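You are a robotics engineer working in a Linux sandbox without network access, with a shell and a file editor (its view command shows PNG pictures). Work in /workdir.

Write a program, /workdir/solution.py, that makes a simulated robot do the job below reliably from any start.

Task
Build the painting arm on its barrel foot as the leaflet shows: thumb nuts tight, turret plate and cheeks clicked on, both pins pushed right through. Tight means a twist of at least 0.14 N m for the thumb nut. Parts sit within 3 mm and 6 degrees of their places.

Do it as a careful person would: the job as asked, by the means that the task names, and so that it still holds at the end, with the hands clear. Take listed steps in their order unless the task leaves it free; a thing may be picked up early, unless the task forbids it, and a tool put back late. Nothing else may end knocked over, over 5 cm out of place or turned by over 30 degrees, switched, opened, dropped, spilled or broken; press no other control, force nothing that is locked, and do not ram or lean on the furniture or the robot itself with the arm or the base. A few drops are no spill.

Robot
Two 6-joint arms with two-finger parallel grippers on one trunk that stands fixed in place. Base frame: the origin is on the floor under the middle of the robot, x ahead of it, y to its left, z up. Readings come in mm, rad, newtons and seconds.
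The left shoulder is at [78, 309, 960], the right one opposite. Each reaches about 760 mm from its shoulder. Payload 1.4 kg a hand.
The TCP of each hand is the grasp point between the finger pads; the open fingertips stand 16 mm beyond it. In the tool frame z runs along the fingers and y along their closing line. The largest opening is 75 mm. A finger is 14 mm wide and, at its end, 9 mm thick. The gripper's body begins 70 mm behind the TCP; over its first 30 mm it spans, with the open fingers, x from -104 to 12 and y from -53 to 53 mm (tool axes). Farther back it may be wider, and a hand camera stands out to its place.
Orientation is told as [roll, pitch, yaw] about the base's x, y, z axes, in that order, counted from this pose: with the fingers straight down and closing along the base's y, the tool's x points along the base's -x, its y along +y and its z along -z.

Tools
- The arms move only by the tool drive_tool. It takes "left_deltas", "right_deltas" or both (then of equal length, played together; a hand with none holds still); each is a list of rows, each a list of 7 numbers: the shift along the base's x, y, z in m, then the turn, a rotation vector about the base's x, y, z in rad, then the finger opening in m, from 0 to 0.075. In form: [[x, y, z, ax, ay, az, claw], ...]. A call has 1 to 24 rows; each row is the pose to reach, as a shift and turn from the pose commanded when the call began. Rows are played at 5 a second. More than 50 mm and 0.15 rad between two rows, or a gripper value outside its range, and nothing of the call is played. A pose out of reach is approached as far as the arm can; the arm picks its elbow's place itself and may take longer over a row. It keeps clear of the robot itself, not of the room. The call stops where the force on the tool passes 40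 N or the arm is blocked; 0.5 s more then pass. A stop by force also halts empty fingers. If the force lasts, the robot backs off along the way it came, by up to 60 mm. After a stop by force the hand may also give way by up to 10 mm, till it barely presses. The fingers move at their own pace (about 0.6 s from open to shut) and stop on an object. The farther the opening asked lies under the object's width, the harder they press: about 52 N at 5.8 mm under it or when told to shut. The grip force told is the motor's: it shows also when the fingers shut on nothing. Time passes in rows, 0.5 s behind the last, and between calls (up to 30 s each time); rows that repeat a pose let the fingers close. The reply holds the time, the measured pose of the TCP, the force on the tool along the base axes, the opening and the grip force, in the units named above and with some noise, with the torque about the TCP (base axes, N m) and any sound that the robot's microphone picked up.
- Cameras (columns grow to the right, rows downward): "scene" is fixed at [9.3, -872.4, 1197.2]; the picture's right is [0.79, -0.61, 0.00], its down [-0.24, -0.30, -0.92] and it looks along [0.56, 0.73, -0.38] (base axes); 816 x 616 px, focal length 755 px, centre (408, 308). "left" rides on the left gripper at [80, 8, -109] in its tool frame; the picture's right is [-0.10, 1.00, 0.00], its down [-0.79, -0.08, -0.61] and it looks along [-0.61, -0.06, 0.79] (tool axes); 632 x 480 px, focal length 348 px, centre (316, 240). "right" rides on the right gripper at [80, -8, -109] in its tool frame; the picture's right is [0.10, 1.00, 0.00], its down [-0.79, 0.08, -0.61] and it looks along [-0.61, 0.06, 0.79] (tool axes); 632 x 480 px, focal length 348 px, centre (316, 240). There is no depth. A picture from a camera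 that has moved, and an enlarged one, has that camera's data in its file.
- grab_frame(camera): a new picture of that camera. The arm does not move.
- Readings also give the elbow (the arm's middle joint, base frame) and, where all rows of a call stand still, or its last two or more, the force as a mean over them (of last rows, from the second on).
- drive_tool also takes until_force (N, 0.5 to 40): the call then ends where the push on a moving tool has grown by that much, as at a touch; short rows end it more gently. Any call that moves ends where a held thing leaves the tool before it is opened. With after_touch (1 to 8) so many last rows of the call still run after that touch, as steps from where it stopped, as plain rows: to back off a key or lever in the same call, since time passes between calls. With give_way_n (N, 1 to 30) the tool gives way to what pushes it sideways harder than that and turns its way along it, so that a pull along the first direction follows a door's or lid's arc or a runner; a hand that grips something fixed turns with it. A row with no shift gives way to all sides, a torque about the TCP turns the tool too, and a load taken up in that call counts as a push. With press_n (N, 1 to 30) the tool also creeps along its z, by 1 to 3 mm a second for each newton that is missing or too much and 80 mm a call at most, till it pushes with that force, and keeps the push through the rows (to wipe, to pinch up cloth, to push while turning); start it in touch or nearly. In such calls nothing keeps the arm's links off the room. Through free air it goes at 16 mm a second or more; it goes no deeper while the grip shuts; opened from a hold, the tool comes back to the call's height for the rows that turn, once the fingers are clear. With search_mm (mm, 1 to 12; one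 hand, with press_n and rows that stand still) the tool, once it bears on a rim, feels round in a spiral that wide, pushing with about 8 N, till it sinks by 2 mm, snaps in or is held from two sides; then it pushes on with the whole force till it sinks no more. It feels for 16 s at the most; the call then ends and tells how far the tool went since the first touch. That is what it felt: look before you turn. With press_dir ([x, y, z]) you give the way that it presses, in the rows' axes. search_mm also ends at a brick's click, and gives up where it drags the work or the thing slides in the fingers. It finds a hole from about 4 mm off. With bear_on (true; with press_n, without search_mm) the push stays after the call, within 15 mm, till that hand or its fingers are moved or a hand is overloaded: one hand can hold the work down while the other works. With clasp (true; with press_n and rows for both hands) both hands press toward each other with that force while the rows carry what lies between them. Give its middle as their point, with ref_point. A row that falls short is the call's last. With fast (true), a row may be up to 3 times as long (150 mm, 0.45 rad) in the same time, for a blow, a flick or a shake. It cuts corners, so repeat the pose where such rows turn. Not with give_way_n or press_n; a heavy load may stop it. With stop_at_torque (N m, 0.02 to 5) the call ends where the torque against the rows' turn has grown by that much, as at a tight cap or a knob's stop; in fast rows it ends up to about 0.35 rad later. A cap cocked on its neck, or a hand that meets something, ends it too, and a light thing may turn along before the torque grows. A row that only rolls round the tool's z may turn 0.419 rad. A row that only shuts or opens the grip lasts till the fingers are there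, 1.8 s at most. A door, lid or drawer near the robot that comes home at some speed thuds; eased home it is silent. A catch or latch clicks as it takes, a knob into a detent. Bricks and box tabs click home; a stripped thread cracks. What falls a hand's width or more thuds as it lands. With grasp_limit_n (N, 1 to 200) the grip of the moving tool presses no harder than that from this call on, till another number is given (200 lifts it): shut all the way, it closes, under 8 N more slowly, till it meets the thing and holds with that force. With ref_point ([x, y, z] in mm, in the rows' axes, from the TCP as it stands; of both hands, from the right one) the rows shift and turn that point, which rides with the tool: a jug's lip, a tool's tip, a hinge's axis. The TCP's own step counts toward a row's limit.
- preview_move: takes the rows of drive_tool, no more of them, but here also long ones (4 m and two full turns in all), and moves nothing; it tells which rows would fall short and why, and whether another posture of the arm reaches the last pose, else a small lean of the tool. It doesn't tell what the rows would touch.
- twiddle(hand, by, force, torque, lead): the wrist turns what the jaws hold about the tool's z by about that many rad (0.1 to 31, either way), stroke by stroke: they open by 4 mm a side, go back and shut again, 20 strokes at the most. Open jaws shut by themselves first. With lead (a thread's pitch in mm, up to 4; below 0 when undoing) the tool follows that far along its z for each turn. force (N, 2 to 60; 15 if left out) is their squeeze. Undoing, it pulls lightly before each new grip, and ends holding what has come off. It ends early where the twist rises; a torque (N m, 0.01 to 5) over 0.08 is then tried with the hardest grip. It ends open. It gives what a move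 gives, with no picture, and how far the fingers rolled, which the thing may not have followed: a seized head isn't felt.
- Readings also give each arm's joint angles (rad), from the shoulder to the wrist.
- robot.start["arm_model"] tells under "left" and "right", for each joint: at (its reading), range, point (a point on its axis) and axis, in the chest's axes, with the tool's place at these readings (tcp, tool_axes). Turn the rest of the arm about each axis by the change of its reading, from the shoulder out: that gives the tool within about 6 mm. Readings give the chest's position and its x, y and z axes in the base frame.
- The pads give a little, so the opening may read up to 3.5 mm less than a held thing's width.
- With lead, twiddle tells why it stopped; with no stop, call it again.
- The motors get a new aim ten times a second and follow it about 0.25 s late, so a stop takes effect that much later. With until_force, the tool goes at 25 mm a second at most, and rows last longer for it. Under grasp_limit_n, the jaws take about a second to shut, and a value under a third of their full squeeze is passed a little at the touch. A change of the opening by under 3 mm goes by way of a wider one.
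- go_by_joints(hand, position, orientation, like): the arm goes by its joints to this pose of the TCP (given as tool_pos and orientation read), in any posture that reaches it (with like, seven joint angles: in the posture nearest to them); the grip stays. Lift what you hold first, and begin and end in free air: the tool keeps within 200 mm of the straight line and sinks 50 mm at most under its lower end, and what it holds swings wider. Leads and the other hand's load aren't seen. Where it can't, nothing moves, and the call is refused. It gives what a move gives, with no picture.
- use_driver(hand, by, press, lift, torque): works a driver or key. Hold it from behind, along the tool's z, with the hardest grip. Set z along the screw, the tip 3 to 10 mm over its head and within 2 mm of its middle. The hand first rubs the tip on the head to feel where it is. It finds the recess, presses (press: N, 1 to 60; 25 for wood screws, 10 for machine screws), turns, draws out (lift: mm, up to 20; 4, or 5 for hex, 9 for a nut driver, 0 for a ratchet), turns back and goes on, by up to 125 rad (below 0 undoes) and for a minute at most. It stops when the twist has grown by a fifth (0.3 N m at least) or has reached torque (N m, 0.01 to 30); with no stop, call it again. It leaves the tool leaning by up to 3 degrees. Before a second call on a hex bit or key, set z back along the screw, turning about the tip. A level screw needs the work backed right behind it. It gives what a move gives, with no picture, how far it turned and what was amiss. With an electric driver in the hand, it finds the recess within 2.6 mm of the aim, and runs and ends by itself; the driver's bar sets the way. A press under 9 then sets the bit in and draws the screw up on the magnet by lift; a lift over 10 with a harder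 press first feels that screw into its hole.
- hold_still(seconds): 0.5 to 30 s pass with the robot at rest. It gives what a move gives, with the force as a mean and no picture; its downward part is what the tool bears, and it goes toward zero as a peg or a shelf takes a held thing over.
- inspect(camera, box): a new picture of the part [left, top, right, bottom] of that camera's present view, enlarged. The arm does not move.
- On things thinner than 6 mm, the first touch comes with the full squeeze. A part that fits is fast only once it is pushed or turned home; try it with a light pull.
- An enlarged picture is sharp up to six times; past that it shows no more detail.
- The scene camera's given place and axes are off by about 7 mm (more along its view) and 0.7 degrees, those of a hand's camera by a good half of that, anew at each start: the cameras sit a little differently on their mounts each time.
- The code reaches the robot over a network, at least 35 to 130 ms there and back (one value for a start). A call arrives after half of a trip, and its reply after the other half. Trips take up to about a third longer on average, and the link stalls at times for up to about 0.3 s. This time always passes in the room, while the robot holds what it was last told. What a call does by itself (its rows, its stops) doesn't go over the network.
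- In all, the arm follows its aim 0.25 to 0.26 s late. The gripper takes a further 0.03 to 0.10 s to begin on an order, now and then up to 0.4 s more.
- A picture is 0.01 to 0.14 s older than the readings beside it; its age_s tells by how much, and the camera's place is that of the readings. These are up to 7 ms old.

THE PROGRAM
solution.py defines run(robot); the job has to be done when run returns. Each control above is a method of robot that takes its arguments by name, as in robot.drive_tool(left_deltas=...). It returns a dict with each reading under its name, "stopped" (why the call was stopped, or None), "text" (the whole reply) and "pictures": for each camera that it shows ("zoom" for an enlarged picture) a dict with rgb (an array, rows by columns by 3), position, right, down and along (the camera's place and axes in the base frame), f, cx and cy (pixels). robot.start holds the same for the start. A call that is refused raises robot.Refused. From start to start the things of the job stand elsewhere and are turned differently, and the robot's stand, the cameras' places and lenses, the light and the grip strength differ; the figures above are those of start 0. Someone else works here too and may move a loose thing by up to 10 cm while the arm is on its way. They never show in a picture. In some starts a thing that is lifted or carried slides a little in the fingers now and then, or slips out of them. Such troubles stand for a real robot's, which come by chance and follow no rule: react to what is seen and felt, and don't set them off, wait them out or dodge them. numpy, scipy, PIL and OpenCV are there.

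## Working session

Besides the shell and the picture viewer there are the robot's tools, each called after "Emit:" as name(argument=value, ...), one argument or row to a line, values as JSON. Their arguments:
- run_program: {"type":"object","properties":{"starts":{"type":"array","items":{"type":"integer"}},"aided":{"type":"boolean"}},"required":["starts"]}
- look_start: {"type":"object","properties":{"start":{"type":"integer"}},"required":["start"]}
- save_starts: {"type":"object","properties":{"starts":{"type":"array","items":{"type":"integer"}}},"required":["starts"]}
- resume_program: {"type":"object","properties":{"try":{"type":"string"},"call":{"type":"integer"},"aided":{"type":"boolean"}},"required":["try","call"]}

Start 0 reads:
time_s: 0.0
left_tool_pos: [278.1, 441.5, 984.6]
left_orientation: [0.007, 0.002, 0.003]
left_force: [0.2, 0.1, 0.5]
left_wrist_torque: [0.01, 0.01, 0.0]
left_width: 74.8
left_finger_force: 0.1
left_joint angles: [-0.492, 0.098, 0.0, 1.707, 1.337, 1.578, -0.489]
left_elbow: [97.1, 323.2, 1218.9]
right_tool_pos: [276.0, -187.9, 1032.4]
right_orientation: [0.005, -0.002, 0.002]
right_force: [0.1, 0.2, -0.5]
right_wrist_torque: [-0.01, -0.04, -0.03]
right_width: 75.0
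right_finger_force: 0.1
right_joint angles: [0.405, 0.058, 0.0, 1.559, 1.524, 1.566, 0.401]
right_elbow: [93.5, -285.7, 1223.6]
chest position: [-0.0, 0.0, 960.2]
chest axes: [[1.0, 0.0, 0.0], [0.0, 1.0, 0.0], [0.0, 0.0, 1.0]]
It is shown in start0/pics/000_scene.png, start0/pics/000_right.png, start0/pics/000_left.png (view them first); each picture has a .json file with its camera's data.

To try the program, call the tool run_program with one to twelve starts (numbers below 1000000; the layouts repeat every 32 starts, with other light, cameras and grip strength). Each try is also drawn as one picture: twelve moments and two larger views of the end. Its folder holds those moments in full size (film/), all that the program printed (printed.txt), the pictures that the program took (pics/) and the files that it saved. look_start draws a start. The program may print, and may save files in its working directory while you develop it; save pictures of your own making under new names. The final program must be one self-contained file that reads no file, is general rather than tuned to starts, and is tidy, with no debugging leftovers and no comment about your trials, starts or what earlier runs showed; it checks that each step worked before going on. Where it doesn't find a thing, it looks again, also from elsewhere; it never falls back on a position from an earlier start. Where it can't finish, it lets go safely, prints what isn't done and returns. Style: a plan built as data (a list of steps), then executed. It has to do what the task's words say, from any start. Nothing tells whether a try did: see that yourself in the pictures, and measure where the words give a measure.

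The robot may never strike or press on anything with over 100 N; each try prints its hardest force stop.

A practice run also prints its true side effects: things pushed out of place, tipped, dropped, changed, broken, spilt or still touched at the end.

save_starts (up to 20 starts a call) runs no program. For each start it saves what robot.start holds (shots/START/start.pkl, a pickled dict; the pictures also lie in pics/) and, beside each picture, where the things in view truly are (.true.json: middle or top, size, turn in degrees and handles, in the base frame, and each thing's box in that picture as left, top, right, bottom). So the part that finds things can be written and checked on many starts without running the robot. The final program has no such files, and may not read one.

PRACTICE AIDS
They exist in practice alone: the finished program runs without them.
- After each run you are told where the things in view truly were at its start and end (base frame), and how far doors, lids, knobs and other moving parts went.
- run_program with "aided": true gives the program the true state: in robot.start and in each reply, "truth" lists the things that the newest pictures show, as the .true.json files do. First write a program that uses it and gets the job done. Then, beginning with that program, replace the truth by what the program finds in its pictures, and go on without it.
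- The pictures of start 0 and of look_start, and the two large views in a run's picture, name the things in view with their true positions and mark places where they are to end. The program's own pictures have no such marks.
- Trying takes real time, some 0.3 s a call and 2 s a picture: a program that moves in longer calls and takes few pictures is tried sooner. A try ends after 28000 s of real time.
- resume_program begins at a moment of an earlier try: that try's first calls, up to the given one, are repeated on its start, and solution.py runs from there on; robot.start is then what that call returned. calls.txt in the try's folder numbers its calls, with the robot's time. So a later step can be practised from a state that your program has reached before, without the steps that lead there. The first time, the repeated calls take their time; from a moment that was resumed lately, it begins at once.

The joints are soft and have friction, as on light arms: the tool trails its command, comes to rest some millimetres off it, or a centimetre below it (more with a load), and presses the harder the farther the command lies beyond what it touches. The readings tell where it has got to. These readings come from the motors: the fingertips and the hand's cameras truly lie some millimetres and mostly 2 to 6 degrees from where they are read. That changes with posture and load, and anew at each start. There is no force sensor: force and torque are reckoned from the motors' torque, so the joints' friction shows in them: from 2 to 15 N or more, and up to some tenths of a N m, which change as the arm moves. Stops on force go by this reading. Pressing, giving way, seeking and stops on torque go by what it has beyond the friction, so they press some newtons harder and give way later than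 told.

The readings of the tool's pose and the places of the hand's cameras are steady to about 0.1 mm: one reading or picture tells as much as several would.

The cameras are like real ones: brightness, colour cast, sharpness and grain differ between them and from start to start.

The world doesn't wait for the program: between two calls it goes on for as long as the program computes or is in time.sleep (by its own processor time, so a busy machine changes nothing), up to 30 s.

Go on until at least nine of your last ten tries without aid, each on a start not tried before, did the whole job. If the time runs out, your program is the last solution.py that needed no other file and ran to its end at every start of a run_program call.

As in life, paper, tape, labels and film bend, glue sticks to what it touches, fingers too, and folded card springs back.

```bash
cd /workdir; ls -laR . | head -50; cat start0/pics/*.json; nproc; free -g; python3 -V
```

```text
.:
total 16
drwxr-xr-x  4 agent agent 4096 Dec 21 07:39 .
drwxr-xr-x 22 root  root  4096 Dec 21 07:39 ..
drwxr-xr-x  2 agent agent 4096 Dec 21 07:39 pics
drwxr-xr-x  3 agent agent 4096 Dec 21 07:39 start0

./pics:
total 8
drwxr-xr-x 2 agent agent 4096 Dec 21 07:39 .
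drwxr-xr-x 4 agent agent 4096 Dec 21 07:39 ..

./start0:
total 12
drwxr-xr-x 3 agent agent 4096 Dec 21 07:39 .
drwxr-xr-x 4 agent agent 4096 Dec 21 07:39 ..
drwxr-xr-x 2 agent agent 4096 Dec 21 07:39 pics

./start0/pics:
total 1448
drwxr-xr-x 2 agent agent   4096 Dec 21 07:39 .
drwxr-xr-x 3 agent agent   4096 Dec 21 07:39 ..
-rw-r--r-- 1 agent agent    196 Jan  1  1970 000_left.json
-rw-r--r-- 1 agent agent 366873 Jan  1  1970 000_left.png
-rw-r--r-- 1 agent agent    196 Jan  1  1970 000_right.json
-rw-r--r-- 1 agent agent 408109 Jan  1  1970 000_right.png
-rw-r--r-- 1 agent agent    191 Jan  1  1970 000_scene.json
-rw-r--r-- 1 agent agent 681396 Jan  1  1970 000_scene.png
{"position": [198.2, 448.2, 1094.1], "right": [0.0938, 0.9955, 0.0067], "down": [0.7885, -0.0785, 0.6101], "along": [0.6079, -0.052, -0.7923], "f": 347.8, "cx": 316.0, "cy": 240.0, "age_s": 0.132}{"position": [195.7, -196.2, 1141.4], "right": [-0.1005, 0.9949, 0.0063], "down": [0.7854, 0.0755, 0.6143], "along": [0.6107, 0.0667, -0.789], "f": 347.8, "cx": 316.0, "cy": 240.0, "age_s": 0.113}{"position": [9.3, -872.4, 1197.2], "right": [0.7909, -0.612, 0.0], "down": [-0.2355, -0.3043, -0.923], "along": [0.5649, 0.73, -0.3848], "f": 754.8, "cx": 408.0, "cy": 308.0, "age_s": 0.128}2
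               total        used        free      shared  buff/cache   available
Mem:               3           0           3           0           0           3
Swap:              0           0           0
Python 3.13.15
```

View /workdir/start0/pics/000_scene.png

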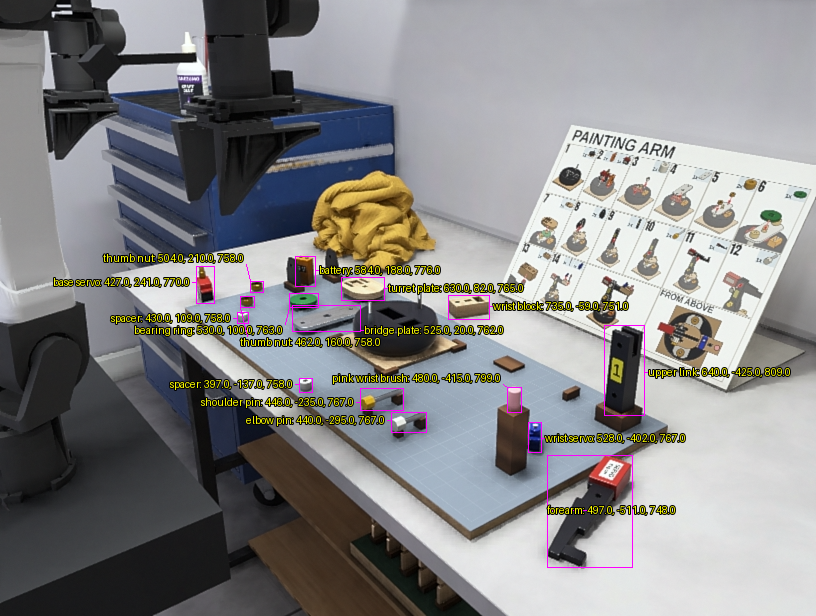

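View /workdir/start0/pics/000_right.png

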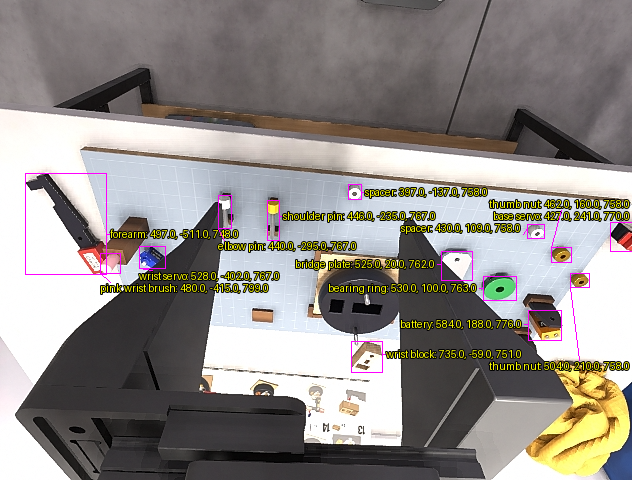

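View /workdir/start0/pics/000_left.png

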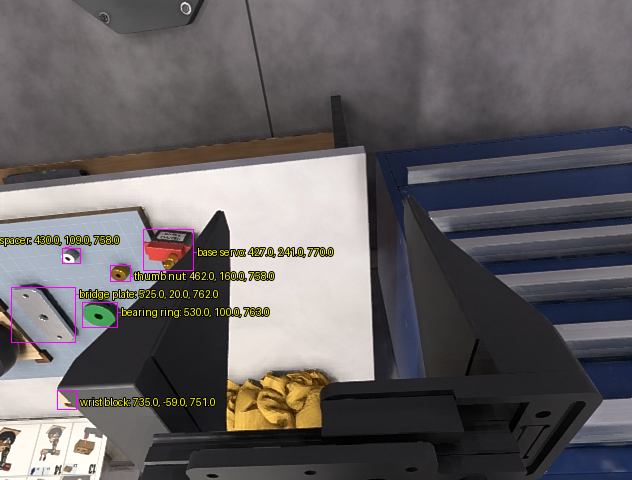

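Emit:
save_starts(
  starts=[0,1,2,3,4,5,6,7,8,9,10,11,12,13,14,15],
)

```text
shots/0: start.pkl, pics/000_scene.true.json, pics/000_right.true.json, pics/000_left.true.json
shots/1: start.pkl, pics/000_scene.true.json, pics/000_right.true.json, pics/000_left.true.json
shots/2: start.pkl, pics/000_scene.true.json, pics/000_right.true.json, pics/000_left.true.json
shots/3: start.pkl, pics/000_scene.true.json, pics/000_right.true.json, pics/000_left.true.json
shots/4: start.pkl, pics/000_scene.true.json, pics/000_right.true.json, pics/000_left.true.json
shots/5: start.pkl, pics/000_scene.true.json, pics/000_right.true.json, pics/000_left.true.json
shots/6: start.pkl, pics/000_scene.true.json, pics/000_right.true.json, pics/000_left.true.json
shots/7: start.pkl, pics/000_scene.true.json, pics/000_right.true.json, pics/000_left.true.json
shots/8: start.pkl, pics/000_scene.true.json, pics/000_right.true.json, pics/000_left.true.json
shots/9: start.pkl, pics/000_scene.true.json, pics/000_right.true.json, pics/000_left.true.json
shots/10: start.pkl, pics/000_scene.true.json, pics/000_right.true.json, pics/000_left.true.json
shots/11: start.pkl, pics/000_scene.true.json, pics/000_right.true.json, pics/000_left.true.json
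shots/12: start.pkl, pics/000_scene.true.json, pics/000_right.true.json, pics/000_left.true.json
shots/13: start.pkl, pics/000_scene.true.json, pics/000_right.true.json, pics/000_left.true.json
shots/14: start.pkl, pics/000_scene.true.json, pics/000_right.true.json, pics/000_left.true.json
shots/15: start.pkl, pics/000_scene.true.json, pics/000_right.true.json, pics/000_left.true.json
```

```bash
cd /workdir; ls -R shots | head -30; cat shots/0/*scene*.true.json shots/0/pics/*scene*.true.json; pip list 2>/dev/null
```

```text
shots:
0
1
10
11
12
13
14
15
2
3
4
5
6
7
8
9

shots/0:
pics
start.pkl

shots/0/pics:
000_left.json
000_left.png
000_left.true.json
000_right.json
000_right.png
000_right.true.json
000_scene.json
{"time_s": 0.0, "things": [{"name": "base servo", "centre": [427.0, 241.0, 770.0], "size": [54.0, 20.0, 60.0], "yaw": 77.0, "tilt": 0, "foot_top_z": [740.0, 800.0], "box": [196, 266, 214, 303]}, {"name": "battery", "centre": [584.0, 188.0, 776.0], "size": [17.0, 26.0, 48.0], "yaw": -156.0, "tilt": 0, "foot_top_z": [752.0, 800.0], "box": [295, 256, 315, 286]}, {"name": "spacer", "centre": [397.0, -137.0, 758.0], "size": [15.0, 15.0, 12.0], "yaw": 137.0, "tilt": 0, "foot_top_z": [752.0, 764.0], "box": [299, 378, 312, 392]}, {"name": "spacer", "centre": [430.0, 109.0, 758.0], "size": [15.0, 15.0, 12.0], "yaw": 130.0, "tilt": 0, "foot_top_z": [752.0, 764.0], "box": [237, 312, 248, 323]}, {"name": "bridge plate", "centre": [525.0, 20.0, 762.0], "size": [40.0, 106.0, 5.0], "yaw": -90.0, "tilt": 0, "foot_top_z": [760.0, 765.0], "box": [292, 305, 360, 331]}, {"name": "bearing ring", "centre": [530.0, 100.0, 763.0], "size": [44.0, 44.0, 6.0], "yaw": -90.0, "tilt": 0, "foot_top_z": [760.0, 766.0], "box": [289, 293, 318, 307]}, {"name": "upper link", "centre": [640.0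, -425.0, 809.0], "size": [24.0, 24.0, 114.0], "yaw": -90.0, "tilt": 0, "foot_top_z": [752.0, 866.0], "box": [604, 325, 644, 415]}, {"name": "forearm", "centre": [497.0, -511.0, 748.0], "size": [152.0, 20.0, 39.0], "yaw": -162.0, "tilt": 90, "foot_top_z": [734.0, 762.0], "box": [547, 455, 632, 567]}, {"name": "shoulder pin", "centre": [446.0, -235.0, 767.0], "size": [14.0, 56.0, 14.0], "yaw": -90.0, "tilt": 0, "foot_top_z": [760.0, 774.0], "box": [360, 388, 403, 410]}, {"name": "elbow pin", "centre": [440.0, -295.0, 767.0], "size": [14.0, 44.0, 14.0], "yaw": -90.0, "tilt": 0, "foot_top_z": [760.0, 774.0], "box": [391, 412, 426, 432]}, {"name": "wrist block", "centre": [735.0, -59.0, 751.0], "size": [56.0, 32.0, 22.0], "yaw": 162.0, "tilt": 0, "foot_top_z": [740.0, 762.0], "box": [448, 295, 489, 319]}, {"name": "wrist servo", "centre": [528.0, -402.0, 767.0], "size": [12.0, 32.0, 30.0], "yaw": 132.0, "tilt": 0, "foot_top_z": [752.0, 782.0], "box": [528, 422, 541, 452]}, {"name": "pink wrist brush", "centre": [480.0, -415.0, 799.0], "size": [13.0, 13.0, 90.0], "yaw": -90.0, "tilt": 0, "foot_top_z": [754.0, 844.0], "box": [507, 387, 521, 412]}, {"name": "thumb nut", "centre": [462.0, 160.0, 758.0], "size": [20.0, 20.0, 13.0], "yaw": 57.0, "tilt": 0, "foot_top_z": [752.0, 765.0], "box": [240, 296, 254, 307]}, {"name": "thumb nut", "centre": [504.0, 210.0, 758.0], "size": [20.0, 20.0, 13.0], "yaw": -131.0, "tilt": 0, "foot_top_z": [752.0, 765.0], "box": [250, 281, 263, 292]}, {"name": "turret plate", "centre": [630.0, 82.0, 765.0], "size": [78.0, 57.0, 10.0], "yaw": -90.0, "tilt": 0, "foot_top_z": [760.0, 770.0], "box": [341, 277, 384, 300]}]}cat: 'shots/0/*scene*.true.json': No such file or directory
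```

```bash
cd /workdir; python3 -c "
import pickle
d=pickle.load(open('shots/0/start.pkl','rb'))
for k,v in d.items():
    if k=='pictures':
        for c,p in v.items(): print(c,{a:(b.shape if hasattr(b,'shape') else b) for a,b in p.items()})
    else: print(k,':',v)
"; python3 -c "
import numpy,scipy,PIL,cv2;print(numpy.__version__,scipy.__version__,PIL.__version__,cv2.__version__)"; python3 -c "help('modules')" 2>/dev/null | tail -80; which gcc g++ cc clang
```

```text
stopped : None
text : time_s: 0.0
left_tool_pos: [278.1, 441.5, 984.6]
left_orientation: [0.007, 0.002, 0.003]
left_force: [0.2, 0.1, 0.5]
left_wrist_torque: [0.01, 0.01, 0.0]
left_width: 74.8
left_finger_force: 0.1
left_joint angles: [-0.492, 0.098, 0.0, 1.707, 1.337, 1.578, -0.489]
left_elbow: [97.1, 323.2, 1218.9]
right_tool_pos: [276.0, -187.9, 1032.4]
right_orientation: [0.005, -0.002, 0.002]
right_force: [0.1, 0.2, -0.5]
right_wrist_torque: [-0.01, -0.04, -0.03]
right_width: 75.0
right_finger_force: 0.1
right_joint angles: [0.405, 0.058, 0.0, 1.559, 1.524, 1.566, 0.401]
right_elbow: [93.5, -285.7, 1223.6]
chest position: [-0.0, 0.0, 960.2]
chest axes: [[1.0, 0.0, 0.0], [0.0, 1.0, 0.0], [0.0, 0.0, 1.0]]
time_s : 0.0
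left_tool_pos : [278.1, 441.5, 984.6]
left_orientation : [0.007, 0.002, 0.003]
left_force : [0.2, 0.1, 0.5]
left_wrist_torque : [0.01, 0.01, 0.0]
left_width : 74.8
left_finger_force : 0.1
left_joint angles : [-0.492, 0.098, 0.0, 1.707, 1.337, 1.578, -0.489]
left_elbow : [97.1, 323.2, 1218.9]
right_tool_pos : [276.0, -187.9, 1032.4]
right_orientation : [0.005, -0.002, 0.002]
right_force : [0.1, 0.2, -0.5]
right_wrist_torque : [-0.01, -0.04, -0.03]
right_width : 75.0
right_finger_force : 0.1
right_joint angles : [0.405, 0.058, 0.0, 1.559, 1.524, 1.566, 0.401]
right_elbow : [93.5, -285.7, 1223.6]
chest position : [-0.0, 0.0, 960.2]
chest axes : [[1.0, 0.0, 0.0], [0.0, 1.0, 0.0], [0.0, 0.0, 1.0]]
scene {'position': (3,), 'right': (3,), 'down': (3,), 'along': (3,), 'f': 754.8, 'cx': 408.0, 'cy': 308.0, 'age_s': 0.128, 'rgb': (616, 816, 3)}
right {'position': (3,), 'right': (3,), 'down': (3,), 'along': (3,), 'f': 347.8, 'cx': 316.0, 'cy': 240.0, 'age_s': 0.113, 'rgb': (480, 632, 3)}
left {'position': (3,), 'right': (3,), 'down': (3,), 'along': (3,), 'f': 347.8, 'cx': 316.0, 'cy': 240.0, 'age_s': 0.132, 'rgb': (480, 632, 3)}
arm_model : {'left': {'at': [-0.49253, 0.09704, 0.0, 1.70641, 1.33727, 1.57725, -0.48939], 'range': [[-2.58309, 3.01942], [-1.53589, 2.05949], [0.0, 0.0], [0.03491, 3.05433], [-1.53589, 1.53589], [0.03491, 3.10669], [-2.05949, 2.05949]], 'point': [[60.0, 300.0, -40.9], [77.6, 309.4, 0.0], [77.6, 309.4, 0.0], [100.2, 321.5, 262.8], [322.4, 440.8, 264.7], [357.3, 459.5, 190.7], [322.4, 441.1, 155.4]], 'axis': [[0.0, 0.0, -1.0], [-0.4729, 0.8811, 0.0], [0.0, 0.0, 0.0], [-0.4729, 0.8811, 0.0], [-0.4729, 0.8811, 0.0], [0.8811, 0.4729, 0.0009], [0.0023, -0.0062, 1.0]], 'slides': [False, False, False, False, False, False, False], 'tcp': [278.1, 441.7, 24.5], 'tool_axes':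 [[-1.0, -0.0033, 0.0023], [-0.0033, 1.0, 0.0062], [-0.0023, 0.0062, -1.0]]}, 'right': {'at': [0.40439, 0.0569, 0.0, 1.55788, 1.52315, 1.56626, 0.40195], 'range': [[-2.58309, 3.01942], [-1.53589, 2.05949], [0.0, 0.0], [0.03491, 3.05433], [-1.53589, 1.53589], [0.03491, 3.10669], [-2.05949, 2.05949]], 'point': [[60.0, -300.0, -40.9], [78.4, -292.1, 0.0], [78.4, -292.1, 0.0], [92.2, -286.2, 263.6], [319.6, -188.9, 312.7], [356.2, -173.3, 238.9], [319.9, -188.6, 203.4]], 'axis': [[0.0, 0.0, 1.0], [-0.3934, 0.9194, 0.0], [0.0, 0.0, 0.0], [-0.3934, 0.9194, 0.0], [-0.3934, 0.9194, 0.0], [-0.9194, -0.3934, -0.0036], [0.0015, 0.0057, -1.0]], 'slides': [False, False, False, False, False, False, False], 'tcp': [276.1, -188.0, 72.4], 'tool_axes': [[-1.0, -0.0024, -0.0015], [-0.0024, 1.0, 0.0057], [0.0015, 0.0057, -1.0]]}}
2.3.5 1.16.1 12.3.0 4.12.0
__future__          _string             fileinput           resource
__hello__           _strptime           fnmatch             rlcompleter
__phello__          _struct             fractions           robot_link
_abc                _suggestions        fsspec              runpy
_aix_support        _symtable           ftplib              sched
_android_support    _sysconfig          functools           scipy
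_apple_support      _sysconfigdata__linux_x86_64-linux-gnu gc                  secrets
_ast                _testbuffer         genericpath         select
_asyncio            _testcapi           getopt              selectors
_bisect             _testclinic         getpass             shelve
_blake2             _testclinic_limited gettext             shlex
_bz2                _testexternalinspection glfw                shutil
_codecs             _testimportmultiple glob                signal
_codecs_cn          _testinternalcapi   graphlib            site
_codecs_hk          _testlimitedcapi    grp                 smtplib
_codecs_iso2022     _testmultiphase     gzip                socket
_codecs_jp          _testsinglephase    hashlib             socketserver
_codecs_kr          _thread             heapq               sqlite3
_codecs_tw          _threading_local    hmac                sre_compile
_collections        _tokenize           html                sre_constants
_collections_abc    _tracemalloc        http                sre_parse
_colorize           _typing             idlelib             ssl
_compat_pickle      _uuid               imaplib             stat
_compression        _warnings           importlib           statistics
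_contextvars        _weakref            importlib_resources string
_csv                _weakrefset         inspect             stringprep
_ctypes             _xxtestfuzz         io                  struct
_ctypes_test        _zoneinfo           ipaddress           subprocess
_curses             abc                 itertools           symtable
_curses_panel       absl                json                sys
_datetime           antigravity         keyword             sysconfig
_dbm                argparse            linecache           syslog
_decimal            array               locale              tabnanny
_elementtree        ast                 logging             tarfile
_functools          asyncio             lzma                tempfile
_gdbm               atexit              mailbox             termios
_hashlib            base64              marshal             test
_heapq              bdb                 math                textwrap
_imp                binascii            mimetypes           this
_interpchannels     bisect              mmap                threading
_interpqueues       builtins            modulefinder        time
_interpreters       bz2                 mujoco              timeit
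_io                 cProfile            multiprocessing     tkinter
_ios_support        calendar            netrc               token
_json               cmath               ntpath              tokenize
_locale             cmd                 nturl2path          tomllib
_lsprof             code                numbers             trace
_lzma               codecs              numpy               traceback
_markupbase         codeop              opcode              tracemalloc
_md5                collections         operator            tty
_multibytecodec     colorsys            optparse            turtle
_multiprocessing    compileall          os                  turtledemo
_opcode             concurrent          pathlib             types
_opcode_metadata    configparser        pdb                 typing
_operator           contextlib          pickle              typing_extensions
_osx_support        contextvars         pickletools         unicodedata
_pickle             copy                pkgutil             unittest
_posixshmem         copyreg             platform            urllib
_posixsubprocess    csv                 plistlib            uuid
_py_abc             ctypes              poplib              venv
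_pydatetime         curses              posix               warnings
_pydecimal          cv2                 posixpath           wave
_pyio               dataclasses         pprint              weakref
_pylong             datetime            profile             webbrowser
_pyrepl             dbm                 pstats              wsgiref
_queue              decimal             pty                 xml
_random             difflib             pwd                 xmlrpc
_sha1               dis                 py_compile          xxlimited
_sha2               doctest             pyclbr              xxlimited_35
_sha3               email               pydoc               xxsubtype
_signal             encodings           pydoc_data          zipapp
_sitebuiltins       ensurepip           pyexpat             zipfile
_socket             enum                queue               zipimport
_sqlite3            errno               quopri              zipp
_sre                etils               random              zlib
_ssl                faulthandler        re                  zoneinfo

Enter any module name to get more help.  Or, type "modules spam" to search
for modules whose name or summary contain the string "spam".
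which: no gcc in (/usr/local/sbin:/usr/local/bin:/usr/sbin:/usr/bin:/sbin:/bin)
which: no g++ in (/usr/local/sbin:/usr/local/bin:/usr/sbin:/usr/bin:/sbin:/bin)
which: no cc in (/usr/local/sbin:/usr/local/bin:/usr/sbin:/usr/bin:/sbin:/bin)
which: no clang in (/usr/local/sbin:/usr/local/bin:/usr/sbin:/usr/bin:/sbin:/bin)
```

Emit:
look_start(
  start=1,
)

```text
time_s: 0.0
left_tool_pos: [312.8, 242.1, 984.8]
left_orientation: [0.003, -0.002, -0.003]
left_force: [-0.7, 0.1, 0.2]
left_wrist_torque: [0.01, -0.03, 0.01]
left_width: 75.1
left_finger_force: 0.0
left_joint angles: [0.195, 0.113, 0.0, 1.688, 1.34, 1.574, 0.19]
left_elbow: [106.4, 289.1, 1221.5]
right_tool_pos: [269.6, -43.8, 985.0]
right_orientation: [0.008, 0.0, 0.005]
right_force: [-0.5, -0.3, 0.5]
right_wrist_torque: [0.02, -0.01, -0.01]
right_width: 75.1
right_finger_force: 0.0
right_joint angles: [0.789, 0.339, 0.0, 1.407, 1.389, 1.566, 0.784]
right_elbow: [137.3, -228.3, 1208.1]
chest position: [-0.1, -0.0, 959.8]
chest axes: [[1.0, 0.0, 0.0], [0.0, 1.0, 0.0], [0.0, 0.0, 1.0]]
pictures: runs/002_start1/pics/000_scene.png, runs/002_start1/pics/000_right.png, runs/002_start1/pics/000_left.png
```

View /workdir/runs/002_start1/pics/000_scene.png

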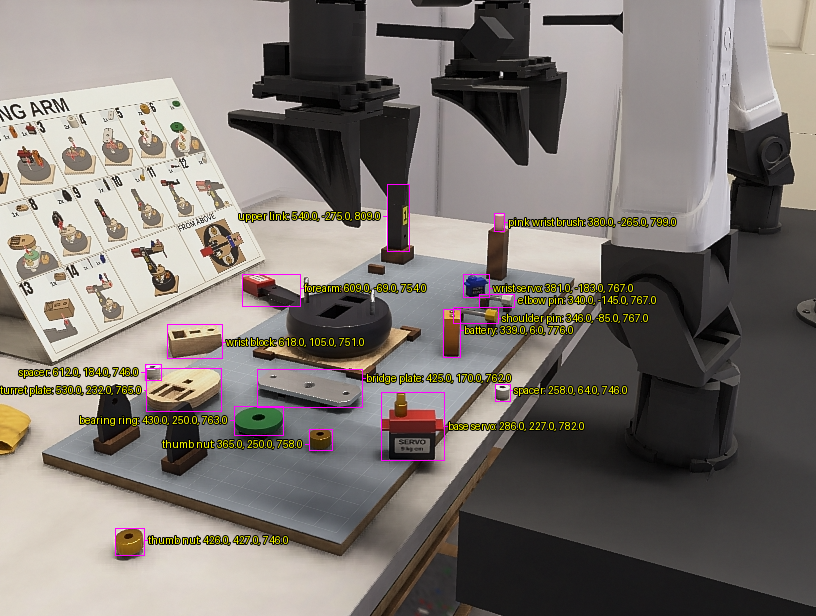

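```bash
cd /workdir; mkdir -p view dev; cat > dev/sheet.py <<'E'
import pickle,sys,numpy as np,cv2
def sheet(ims,cols):
    h=max(i.shape[0] for i in ims);w=max(i.shape[1] for i in ims)
    rows=(len(ims)+cols-1)//cols
    o=np.zeros((rows*h,cols*w,3),np.uint8)
    for k,i in enumerate(ims):
        o[k//cols*h:k//cols*h+i.shape[0],k%cols*w:k%cols*w+i.shape[1]]=i
    return o
if __name__=='__main__':
    ims=[pickle.load(open(f'shots/{s}/start.pkl','rb'))['pictures']['scene']['rgb'] for s in range(16)]
    cv2.imwrite('view/a.png',sheet([cv2.resize(i,None,fx=.6,fy=.6,interpolation=cv2.INTER_AREA) for i in ims],4)[...,::-1])
E
python3 dev/sheet.py
```

```text
(no output)
```

View /workdir/view/a.png

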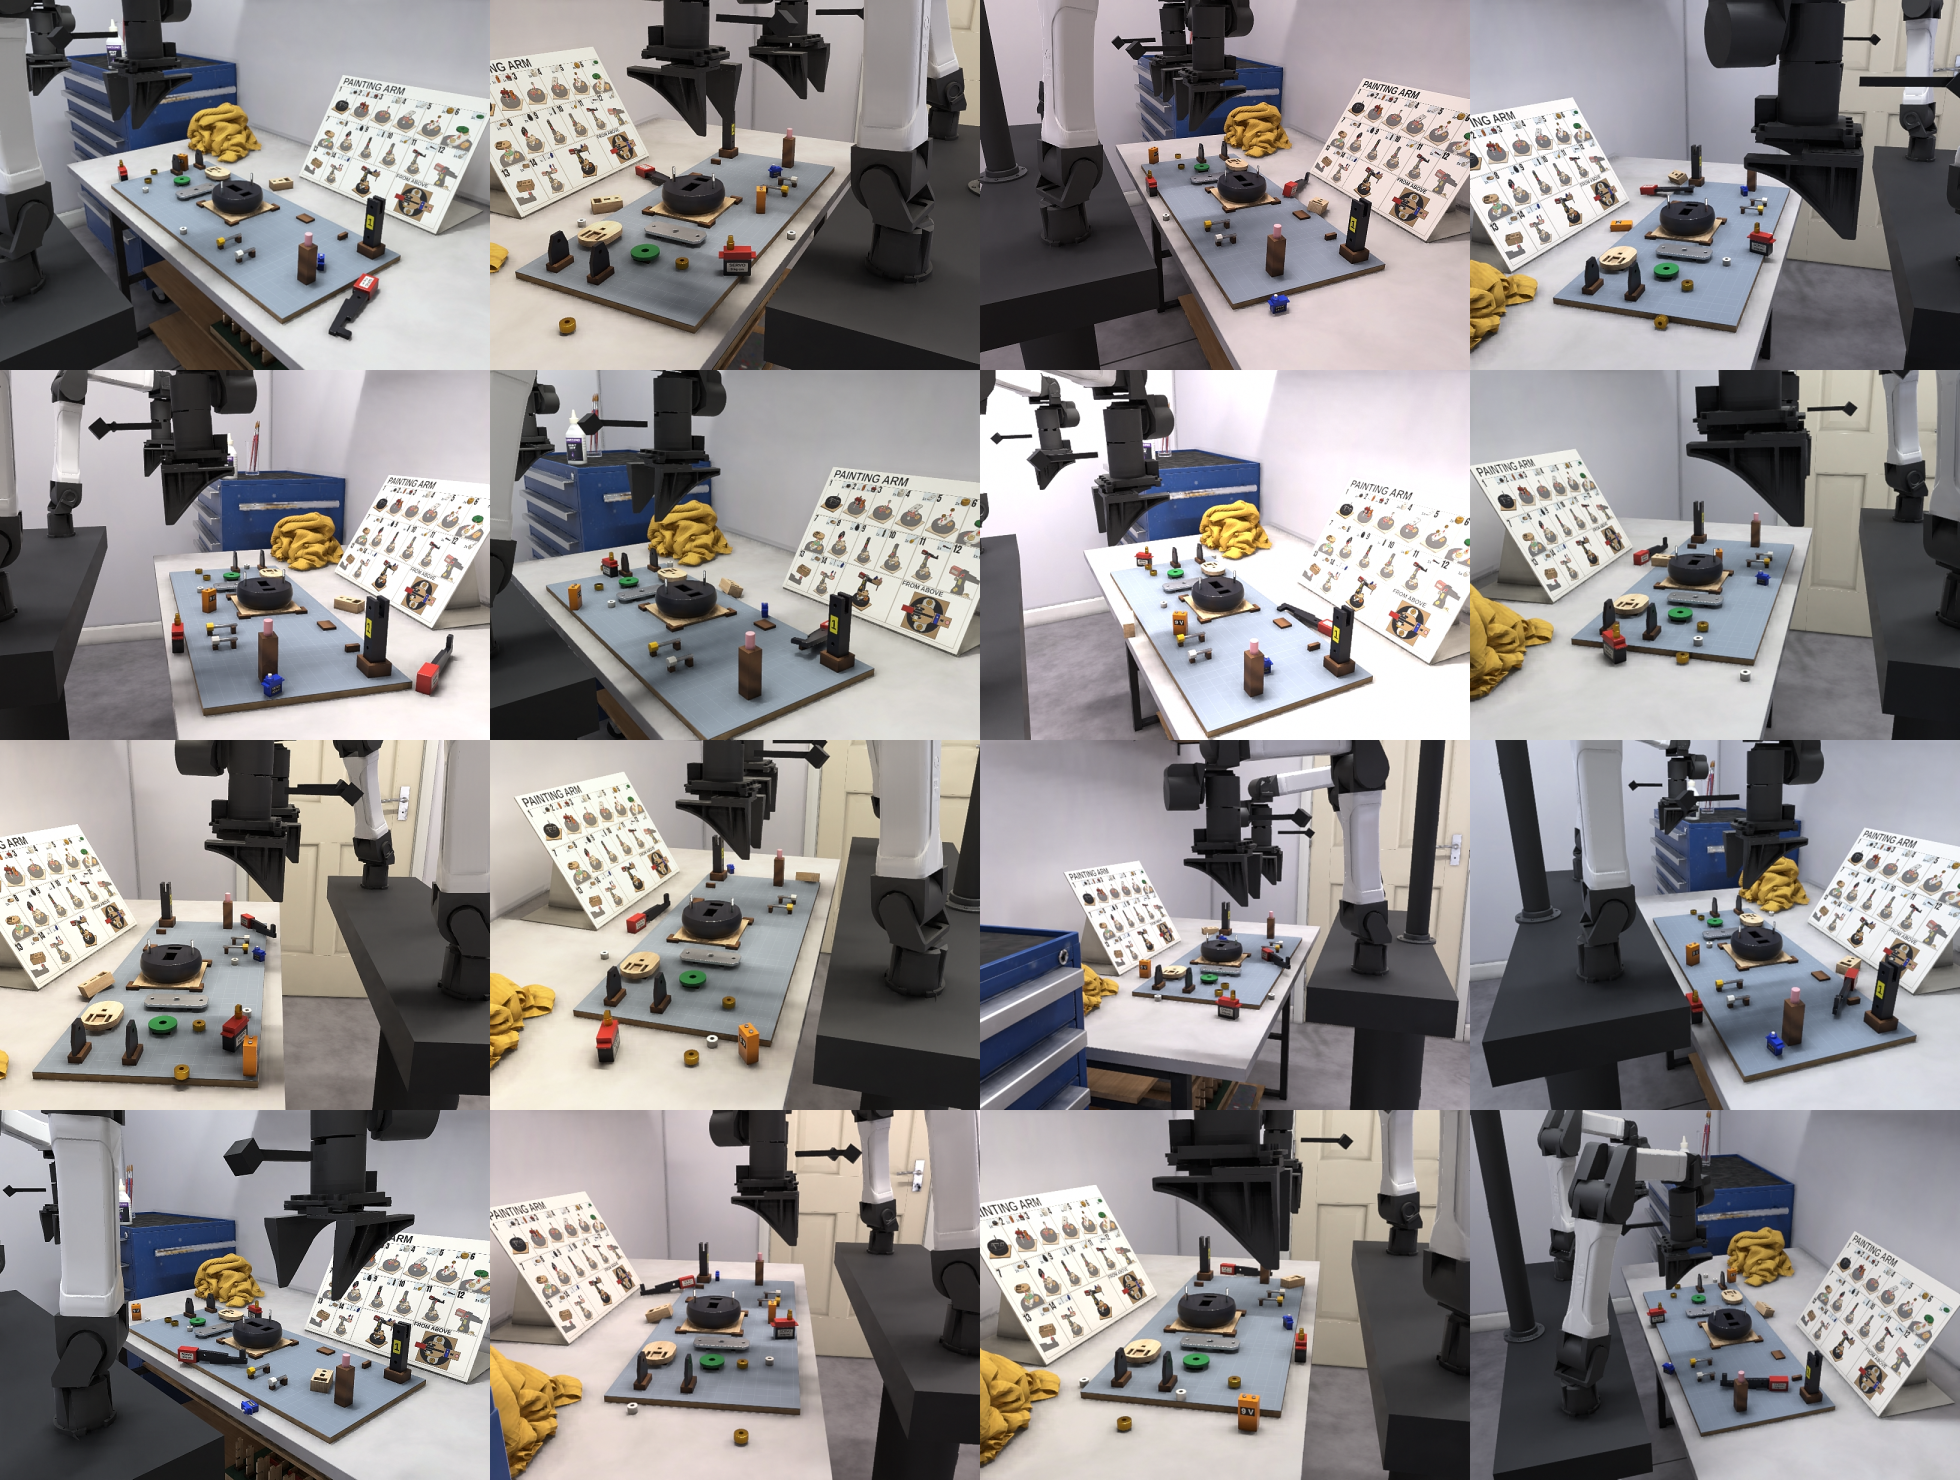

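```bash
cd /workdir; cat > solution.py <<'E'
def run(robot):
    r=robot.inspect(camera="scene", box=[490,110,816,400])
    print(r['text'], {k:(v.shape if hasattr(v,'shape') and v.ndim>1 else v) for k,v in r['pictures']['zoom'].items()})
    for y in (130,190,250,310):
        for x in (500,600,700):
            r=robot.inspect(camera="scene", box=[x,y,x+116,y+88])
    print(r['text'], {k:(v.shape if hasattr(v,'shape') and v.ndim>1 else v) for k,v in r['pictures']['zoom'].items()})
E
python3 - <<'E'
import json
for s in range(16):
    seen={}
    for c in ('scene','left','right'):
        for t in json.load(open(f'/workdir/shots/{s}/pics/000_{c}.true.json'))['things']:
            seen[(t['name'],tuple(t['centre']))]=t
    print('start',s)
    for k in sorted(seen):
        t=seen[k]
        if s<3 or t['name'] in ('bridge plate','forearm','upper link'): print('   ',t['name'],t['centre'],t['size'],t['yaw'],t['tilt'],t['foot_top_z'],{a:b for a,b in t.items() if a not in('name','centre','size','yaw','tilt','foot_top_z','box')})
E
```

```text
start 0
    base servo [427.0, 241.0, 770.0] [54.0, 20.0, 60.0] 77.0 0 [740.0, 800.0] {}
    battery [584.0, 188.0, 776.0] [17.0, 26.0, 48.0] -156.0 0 [752.0, 800.0] {}
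    bearing ring [530.0, 100.0, 763.0] [44.0, 44.0, 6.0] -90.0 0 [760.0, 766.0] {}
    bridge plate [525.0, 20.0, 762.0] [40.0, 106.0, 5.0] -90.0 0 [760.0, 765.0] {}
    elbow pin [440.0, -295.0, 767.0] [14.0, 44.0, 14.0] -90.0 0 [760.0, 774.0] {}
    forearm [497.0, -511.0, 748.0] [152.0, 20.0, 39.0] -162.0 90 [734.0, 762.0] {}
    pink wrist brush [480.0, -415.0, 799.0] [13.0, 13.0, 90.0] -90.0 0 [754.0, 844.0] {}
    shoulder pin [446.0, -235.0, 767.0] [14.0, 56.0, 14.0] -90.0 0 [760.0, 774.0] {}
    spacer [397.0, -137.0, 758.0] [15.0, 15.0, 12.0] 137.0 0 [752.0, 764.0] {}
    spacer [430.0, 109.0, 758.0] [15.0, 15.0, 12.0] 130.0 0 [752.0, 764.0] {}
    thumb nut [462.0, 160.0, 758.0] [20.0, 20.0, 13.0] 57.0 0 [752.0, 765.0] {}
    thumb nut [504.0, 210.0, 758.0] [20.0, 20.0, 13.0] -131.0 0 [752.0, 765.0] {}
    turret plate [630.0, 82.0, 765.0] [78.0, 57.0, 10.0] -90.0 0 [760.0, 770.0] {}
    upper link [640.0, -425.0, 809.0] [24.0, 24.0, 114.0] -90.0 0 [752.0, 866.0] {}
    wrist block [735.0, -59.0, 751.0] [56.0, 32.0, 22.0] 162.0 0 [740.0, 762.0] {}
    wrist servo [528.0, -402.0, 767.0] [12.0, 32.0, 30.0] 132.0 0 [752.0, 782.0] {}
start 1
    base servo [286.0, 227.0, 782.0] [54.0, 20.0, 60.0] 26.0 0 [752.0, 812.0] {}
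    battery [339.0, 6.0, 776.0] [17.0, 26.0, 48.0] 22.0 0 [752.0, 800.0] {}
    bearing ring [430.0, 250.0, 763.0] [44.0, 44.0, 6.0] -90.0 0 [760.0, 766.0] {}
    bridge plate [425.0, 170.0, 762.0] [40.0, 106.0, 5.0] -90.0 0 [760.0, 765.0] {}
    elbow pin [340.0, -145.0, 767.0] [14.0, 44.0, 14.0] -90.0 0 [760.0, 774.0] {}
    forearm [609.0, -69.0, 754.0] [152.0, 20.0, 39.0] 154.0 90 [740.0, 769.0] {}
    pink wrist brush [380.0, -265.0, 799.0] [13.0, 13.0, 90.0] -90.0 0 [754.0, 844.0] {}
    shoulder pin [346.0, -85.0, 767.0] [14.0, 56.0, 14.0] -90.0 0 [760.0, 774.0] {}
    spacer [258.0, 64.0, 746.0] [15.0, 15.0, 12.0] -40.0 0 [740.0, 752.0] {}
    spacer [612.0, 184.0, 746.0] [15.0, 15.0, 12.0] 121.0 0 [740.0, 752.0] {}
    thumb nut [365.0, 250.0, 758.0] [20.0, 20.0, 13.0] 142.0 0 [752.0, 765.0] {}
    thumb nut [426.0, 427.0, 746.0] [20.0, 20.0, 13.0] 127.0 0 [740.0, 753.0] {}
    turret plate [530.0, 232.0, 765.0] [78.0, 57.0, 10.0] -90.0 0 [760.0, 770.0] {}
    upper link [540.0, -275.0, 809.0] [24.0, 24.0, 114.0] -90.0 0 [752.0, 866.0] {}
    wrist block [618.0, 105.0, 751.0] [56.0, 32.0, 22.0] -133.0 0 [740.0, 762.0] {}
    wrist servo [381.0, -183.0, 767.0] [12.0, 32.0, 30.0] -42.0 0 [752.0, 782.0] {}
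start 2
    base servo [266.0, 68.0, 770.0] [54.0, 20.0, 60.0] 90.0 0 [740.0, 800.0] {}
    battery [319.0, 263.0, 776.0] [17.0, 26.0, 48.0] 131.0 0 [752.0, 800.0] {}
    bearing ring [430.0, 150.0, 763.0] [44.0, 44.0, 6.0] -90.0 0 [760.0, 766.0] {}
    bridge plate [425.0, 70.0, 762.0] [40.0, 106.0, 5.0] -90.0 0 [760.0, 765.0] {}
    elbow pin [340.0, -245.0, 767.0] [14.0, 44.0, 14.0] -90.0 0 [760.0, 774.0] {}
    forearm [621.0, -53.0, 764.0] [152.0, 20.0, 39.0] 37.0 11 [731.0, 796.0] {}
    pink wrist brush [380.0, -365.0, 799.0] [13.0, 13.0, 90.0] -90.0 0 [754.0, 844.0] {}
    shoulder pin [346.0, -185.0, 767.0] [14.0, 56.0, 14.0] -90.0 0 [760.0, 774.0] {}
    spacer [263.0, -84.0, 746.0] [15.0, 15.0, 12.0] -24.0 0 [740.0, 752.0] {}
    spacer [552.0, 27.0, 758.0] [15.0, 15.0, 12.0] -170.0 0 [752.0, 764.0] {}
    thumb nut [380.0, 185.0, 758.0] [20.0, 20.0, 13.0] -90.0 0 [752.0, 765.0] {}
    thumb nut [408.0, 313.0, 746.0] [20.0, 20.0, 13.0] 102.0 0 [740.0, 753.0] {}
    turret plate [530.0, 132.0, 765.0] [78.0, 57.0, 10.0] -90.0 0 [760.0, 770.0] {}
    upper link [540.0, -375.0, 809.0] [24.0, 24.0, 114.0] -90.0 0 [752.0, 866.0] {}
    wrist block [599.0, -176.0, 759.0] [56.0, 32.0, 22.0] 39.0 14 [740.0, 777.0] {}
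    wrist servo [345.0, -441.0, 755.0] [12.0, 32.0, 30.0] 87.0 0 [740.0, 770.0] {}
start 3
    bridge plate [525.0, 170.0, 762.0] [40.0, 106.0, 5.0] -90.0 0 [760.0, 765.0] {}
    forearm [697.0, -197.0, 760.0] [152.0, 20.0, 39.0] 175.0 90 [740.0, 780.0] {}
    upper link [640.0, -275.0, 809.0] [24.0, 24.0, 114.0] -90.0 0 [752.0, 866.0] {}
start 4
    bridge plate [475.0, 70.0, 762.0] [40.0, 106.0, 5.0] -90.0 0 [760.0, 765.0] {}
    forearm [694.0, -381.0, 760.0] [152.0, 20.0, 39.0] 40.0 0 [740.0, 779.0] {}
    upper link [590.0, -375.0, 809.0] [24.0, 24.0, 114.0] -90.0 0 [752.0, 866.0] {}
start 5
    bridge plate [425.0, 20.0, 762.0] [40.0, 106.0, 5.0] -90.0 0 [760.0, 765.0] {}
    forearm [577.0, -346.0, 763.0] [152.0, 20.0, 39.0] -155.0 90 [740.0, 787.0] {}
    upper link [540.0, -425.0, 809.0] [24.0, 24.0, 114.0] -90.0 0 [752.0, 866.0] {}
start 6
    bridge plate [525.0, 120.0, 762.0] [40.0, 106.0, 5.0] -90.0 0 [760.0, 765.0] {}
    forearm [700.0, -153.0, 753.0] [152.0, 20.0, 39.0] 105.0 90 [740.0, 767.0] {}
    upper link [640.0, -325.0, 809.0] [24.0, 24.0, 114.0] -90.0 0 [752.0, 866.0] {}
start 7
    bridge plate [475.0, 70.0, 762.0] [40.0, 106.0, 5.0] -90.0 0 [760.0, 765.0] {}
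    forearm [676.0, -239.0, 759.0] [152.0, 20.0, 39.0] -100.0 0 [740.0, 779.0] {}
    upper link [590.0, -375.0, 809.0] [24.0, 24.0, 114.0] -90.0 0 [752.0, 866.0] {}
start 8
    bridge plate [475.0, 170.0, 762.0] [40.0, 106.0, 5.0] -90.0 0 [760.0, 765.0] {}
    forearm [350.0, -235.0, 771.0] [152.0, 20.0, 39.0] 123.0 0 [752.0, 791.0] {}
    upper link [590.0, -275.0, 809.0] [24.0, 24.0, 114.0] -90.0 0 [752.0, 866.0] {}
start 9
    bridge plate [375.0, 120.0, 762.0] [40.0, 106.0, 5.0] -90.0 0 [760.0, 765.0] {}
    forearm [563.0, -54.0, 759.0] [152.0, 20.0, 39.0] -99.0 0 [740.0, 779.0] {}
    upper link [490.0, -325.0, 809.0] [24.0, 24.0, 114.0] -90.0 0 [752.0, 866.0] {}
start 10
    bridge plate [425.0, 70.0, 762.0] [40.0, 106.0, 5.0] -90.0 0 [760.0, 765.0] {}
    forearm [303.0, -53.0, 771.0] [152.0, 20.0, 39.0] 127.0 0 [752.0, 791.0] {}
    upper link [540.0, -375.0, 809.0] [24.0, 24.0, 114.0] -90.0 0 [752.0, 866.0] {}
start 11
    bridge plate [375.0, 20.0, 762.0] [40.0, 106.0, 5.0] -90.0 0 [760.0, 765.0] {}
    forearm [485.0, -333.0, 771.0] [152.0, 20.0, 39.0] -138.0 0 [752.0, 791.0] {}
    upper link [490.0, -425.0, 809.0] [24.0, 24.0, 114.0] -90.0 0 [752.0, 866.0] {}
start 12
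    bridge plate [525.0, 70.0, 762.0] [40.0, 106.0, 5.0] -90.0 0 [760.0, 765.0] {}
    forearm [410.0, -78.0, 771.0] [152.0, 20.0, 39.0] -56.0 0 [752.0, 791.0] {}
    upper link [640.0, -375.0, 809.0] [24.0, 24.0, 114.0] -90.0 0 [752.0, 866.0] {}
start 13
    bridge plate [425.0, 120.0, 762.0] [40.0, 106.0, 5.0] -90.0 0 [760.0, 765.0] {}
    forearm [627.0, -240.0, 764.0] [152.0, 20.0, 39.0] 26.0 10 [732.0, 795.0] {}
    upper link [540.0, -325.0, 809.0] [24.0, 24.0, 114.0] -90.0 0 [752.0, 866.0] {}
start 14
    bridge plate [425.0, 70.0, 762.0] [40.0, 106.0, 5.0] -90.0 0 [760.0, 765.0] {}
    forearm [444.0, -467.0, 759.0] [152.0, 20.0, 39.0] 167.0 0 [740.0, 779.0] {}
    upper link [540.0, -375.0, 809.0] [24.0, 24.0, 114.0] -90.0 0 [752.0, 866.0] {}
start 15
    bridge plate [425.0, 170.0, 762.0] [40.0, 106.0, 5.0] -90.0 0 [760.0, 765.0] {}
    forearm [433.0, -207.0, 771.0] [152.0, 20.0, 39.0] 162.0 0 [752.0, 791.0] {}
    upper link [540.0, -275.0, 809.0] [24.0, 24.0, 114.0] -90.0 0 [752.0, 866.0] {}
```

Emit:
run_program(
  starts=[0],
  aided=true,
)

```text
start 0: the program ran to its end; ended at 1 s after 13 calls; force stops 0; side effects: none; picture: runs/003_start0/film.png
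truly, at the start (base frame, mm): base servo middle [427.0, 241.0, 770.0], turned 77.0 degrees; battery middle [584.0, 188.0, 776.0], turned -156.0 degrees; spacer middle [397.0, -137.0, 758.0], turned 137.0 degrees; spacer middle [430.0, 109.0, 758.0], turned 130.0 degrees; bridge plate middle [525.0, 20.0, 762.0], turned -90.0 degrees; bearing ring middle [530.0, 100.0, 763.0], turned -90.0 degrees; upper link middle [640.0, -425.0, 809.0], turned -90.0 degrees; forearm middle [497.0, -511.0, 748.0], turned -162.0 degrees; shoulder pin middle [446.0, -235.0, 767.0], turned -90.0 degrees; elbow pin middle [440.0, -295.0, 767.0], turned -90.0 degrees; wrist block middle [735.0, -59.0, 751.0], turned 162.0 degrees; wrist servo middle [528.0, -402.0, 767.0], turned 132.0 degrees; pink wrist brush middle [480.0, -415.0, 799.0], turned -90.0 degrees; thumb nut middle [462.0, 160.0, 758.0], turned 57.0 degrees; thumb nut middle [504.0, 210.0, 758.0], turned -131.0 degrees; turret plate middle [630.0, 82.0, 765.0], turned -90.0 degrees
truly, at the end (base frame, mm): base servo middle [427.0, 241.0, 770.0], turned 77.0 degrees; battery middle [584.0, 188.0, 776.0], turned -156.0 degrees; spacer middle [397.0, -137.0, 758.0], turned 137.0 degrees; spacer middle [430.0, 109.0, 758.0], turned 130.0 degrees; bridge plate middle [525.0, 20.0, 762.0], turned -90.0 degrees; bearing ring middle [530.0, 100.0, 763.0], turned -90.0 degrees; upper link middle [640.0, -425.0, 809.0], turned -90.0 degrees; forearm middle [497.0, -511.0, 748.0], turned -162.0 degrees; shoulder pin middle [446.0, -235.0, 767.0], turned -90.0 degrees; elbow pin middle [440.0, -295.0, 767.0], turned -90.0 degrees; wrist block middle [735.0, -59.0, 751.0], turned 162.0 degrees; wrist servo middle [528.0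, -402.0, 767.0], turned 132.0 degrees; pink wrist brush middle [480.0, -415.0, 799.0], turned -90.0 degrees; thumb nut middle [462.0, 160.0, 758.0], turned 57.0 degrees; thumb nut middle [504.0, 210.0, 758.0], turned -131.0 degrees; turret plate middle [630.0, 82.0, 765.0], turned -90.0 degrees
2.12 times; it has an f, cx and cy of its own {'position': array([   9.3, -872.4, 1197.2]), 'right': array([ 0.7909, -0.612 ,  0.    ]), 'down': array([-0.2355, -0.3043, -0.923 ]), 'along': array([ 0.5649,  0.73  , -0.3848]), 'f': 1603.3, 'cx': -50.6, 'cy': 420.6, 'age_s': 0.137, 'rgb': (616, 816, 3)}
7.00 times; it has an f, cx and cy of its own {'position': array([   9.3, -872.4, 1197.2]), 'right': array([ 0.7909, -0.612 ,  0.    ]), 'down': array([-0.2355, -0.3043, -0.923 ]), 'along': array([ 0.5649,  0.73  , -0.3848]), 'f': 5283.7, 'cx': -2040.0, 'cy': -14.0, 'age_s': 0.137, 'rgb': (616, 816, 3)}
```

```bash
cd /workdir; ls -R runs/003_start0; cat runs/003_start0/calls.txt
```

```text
runs/003_start0:
calls.txt
film
film.png
pics
printed.txt
solution.py

runs/003_start0/film:
00_0s.png
01_0s.png
02_0s.png
03_0s.png
04_0s.png
05_0s.png
06_1s.png
07_1s.png
08_1s.png
09_1s.png
10_1s.png
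11_1s.png

runs/003_start0/pics:
000_left.json
000_left.png
000_right.json
000_right.png
000_scene.json
000_scene.png
001_zoom.json
001_zoom.png
002_zoom.json
002_zoom.png
003_zoom.json
003_zoom.png
004_zoom.json
004_zoom.png
005_zoom.json
005_zoom.png
006_zoom.json
006_zoom.png
007_zoom.json
007_zoom.png
008_zoom.json
008_zoom.png
009_zoom.json
009_zoom.png
010_zoom.json
010_zoom.png
011_zoom.json
011_zoom.png
012_zoom.json
012_zoom.png
013_zoom.json
013_zoom.png
1 0.1 s inspect
2 0.2 s inspect
3 0.3 s inspect
4 0.4 s inspect
5 0.5 s inspect
6 0.6 s inspect
7 0.8 s inspect
8 0.8 s inspect
9 0.9 s inspect
10 1.1 s inspect
11 1.2 s inspect
12 1.3 s inspect
13 1.4 s inspect
```

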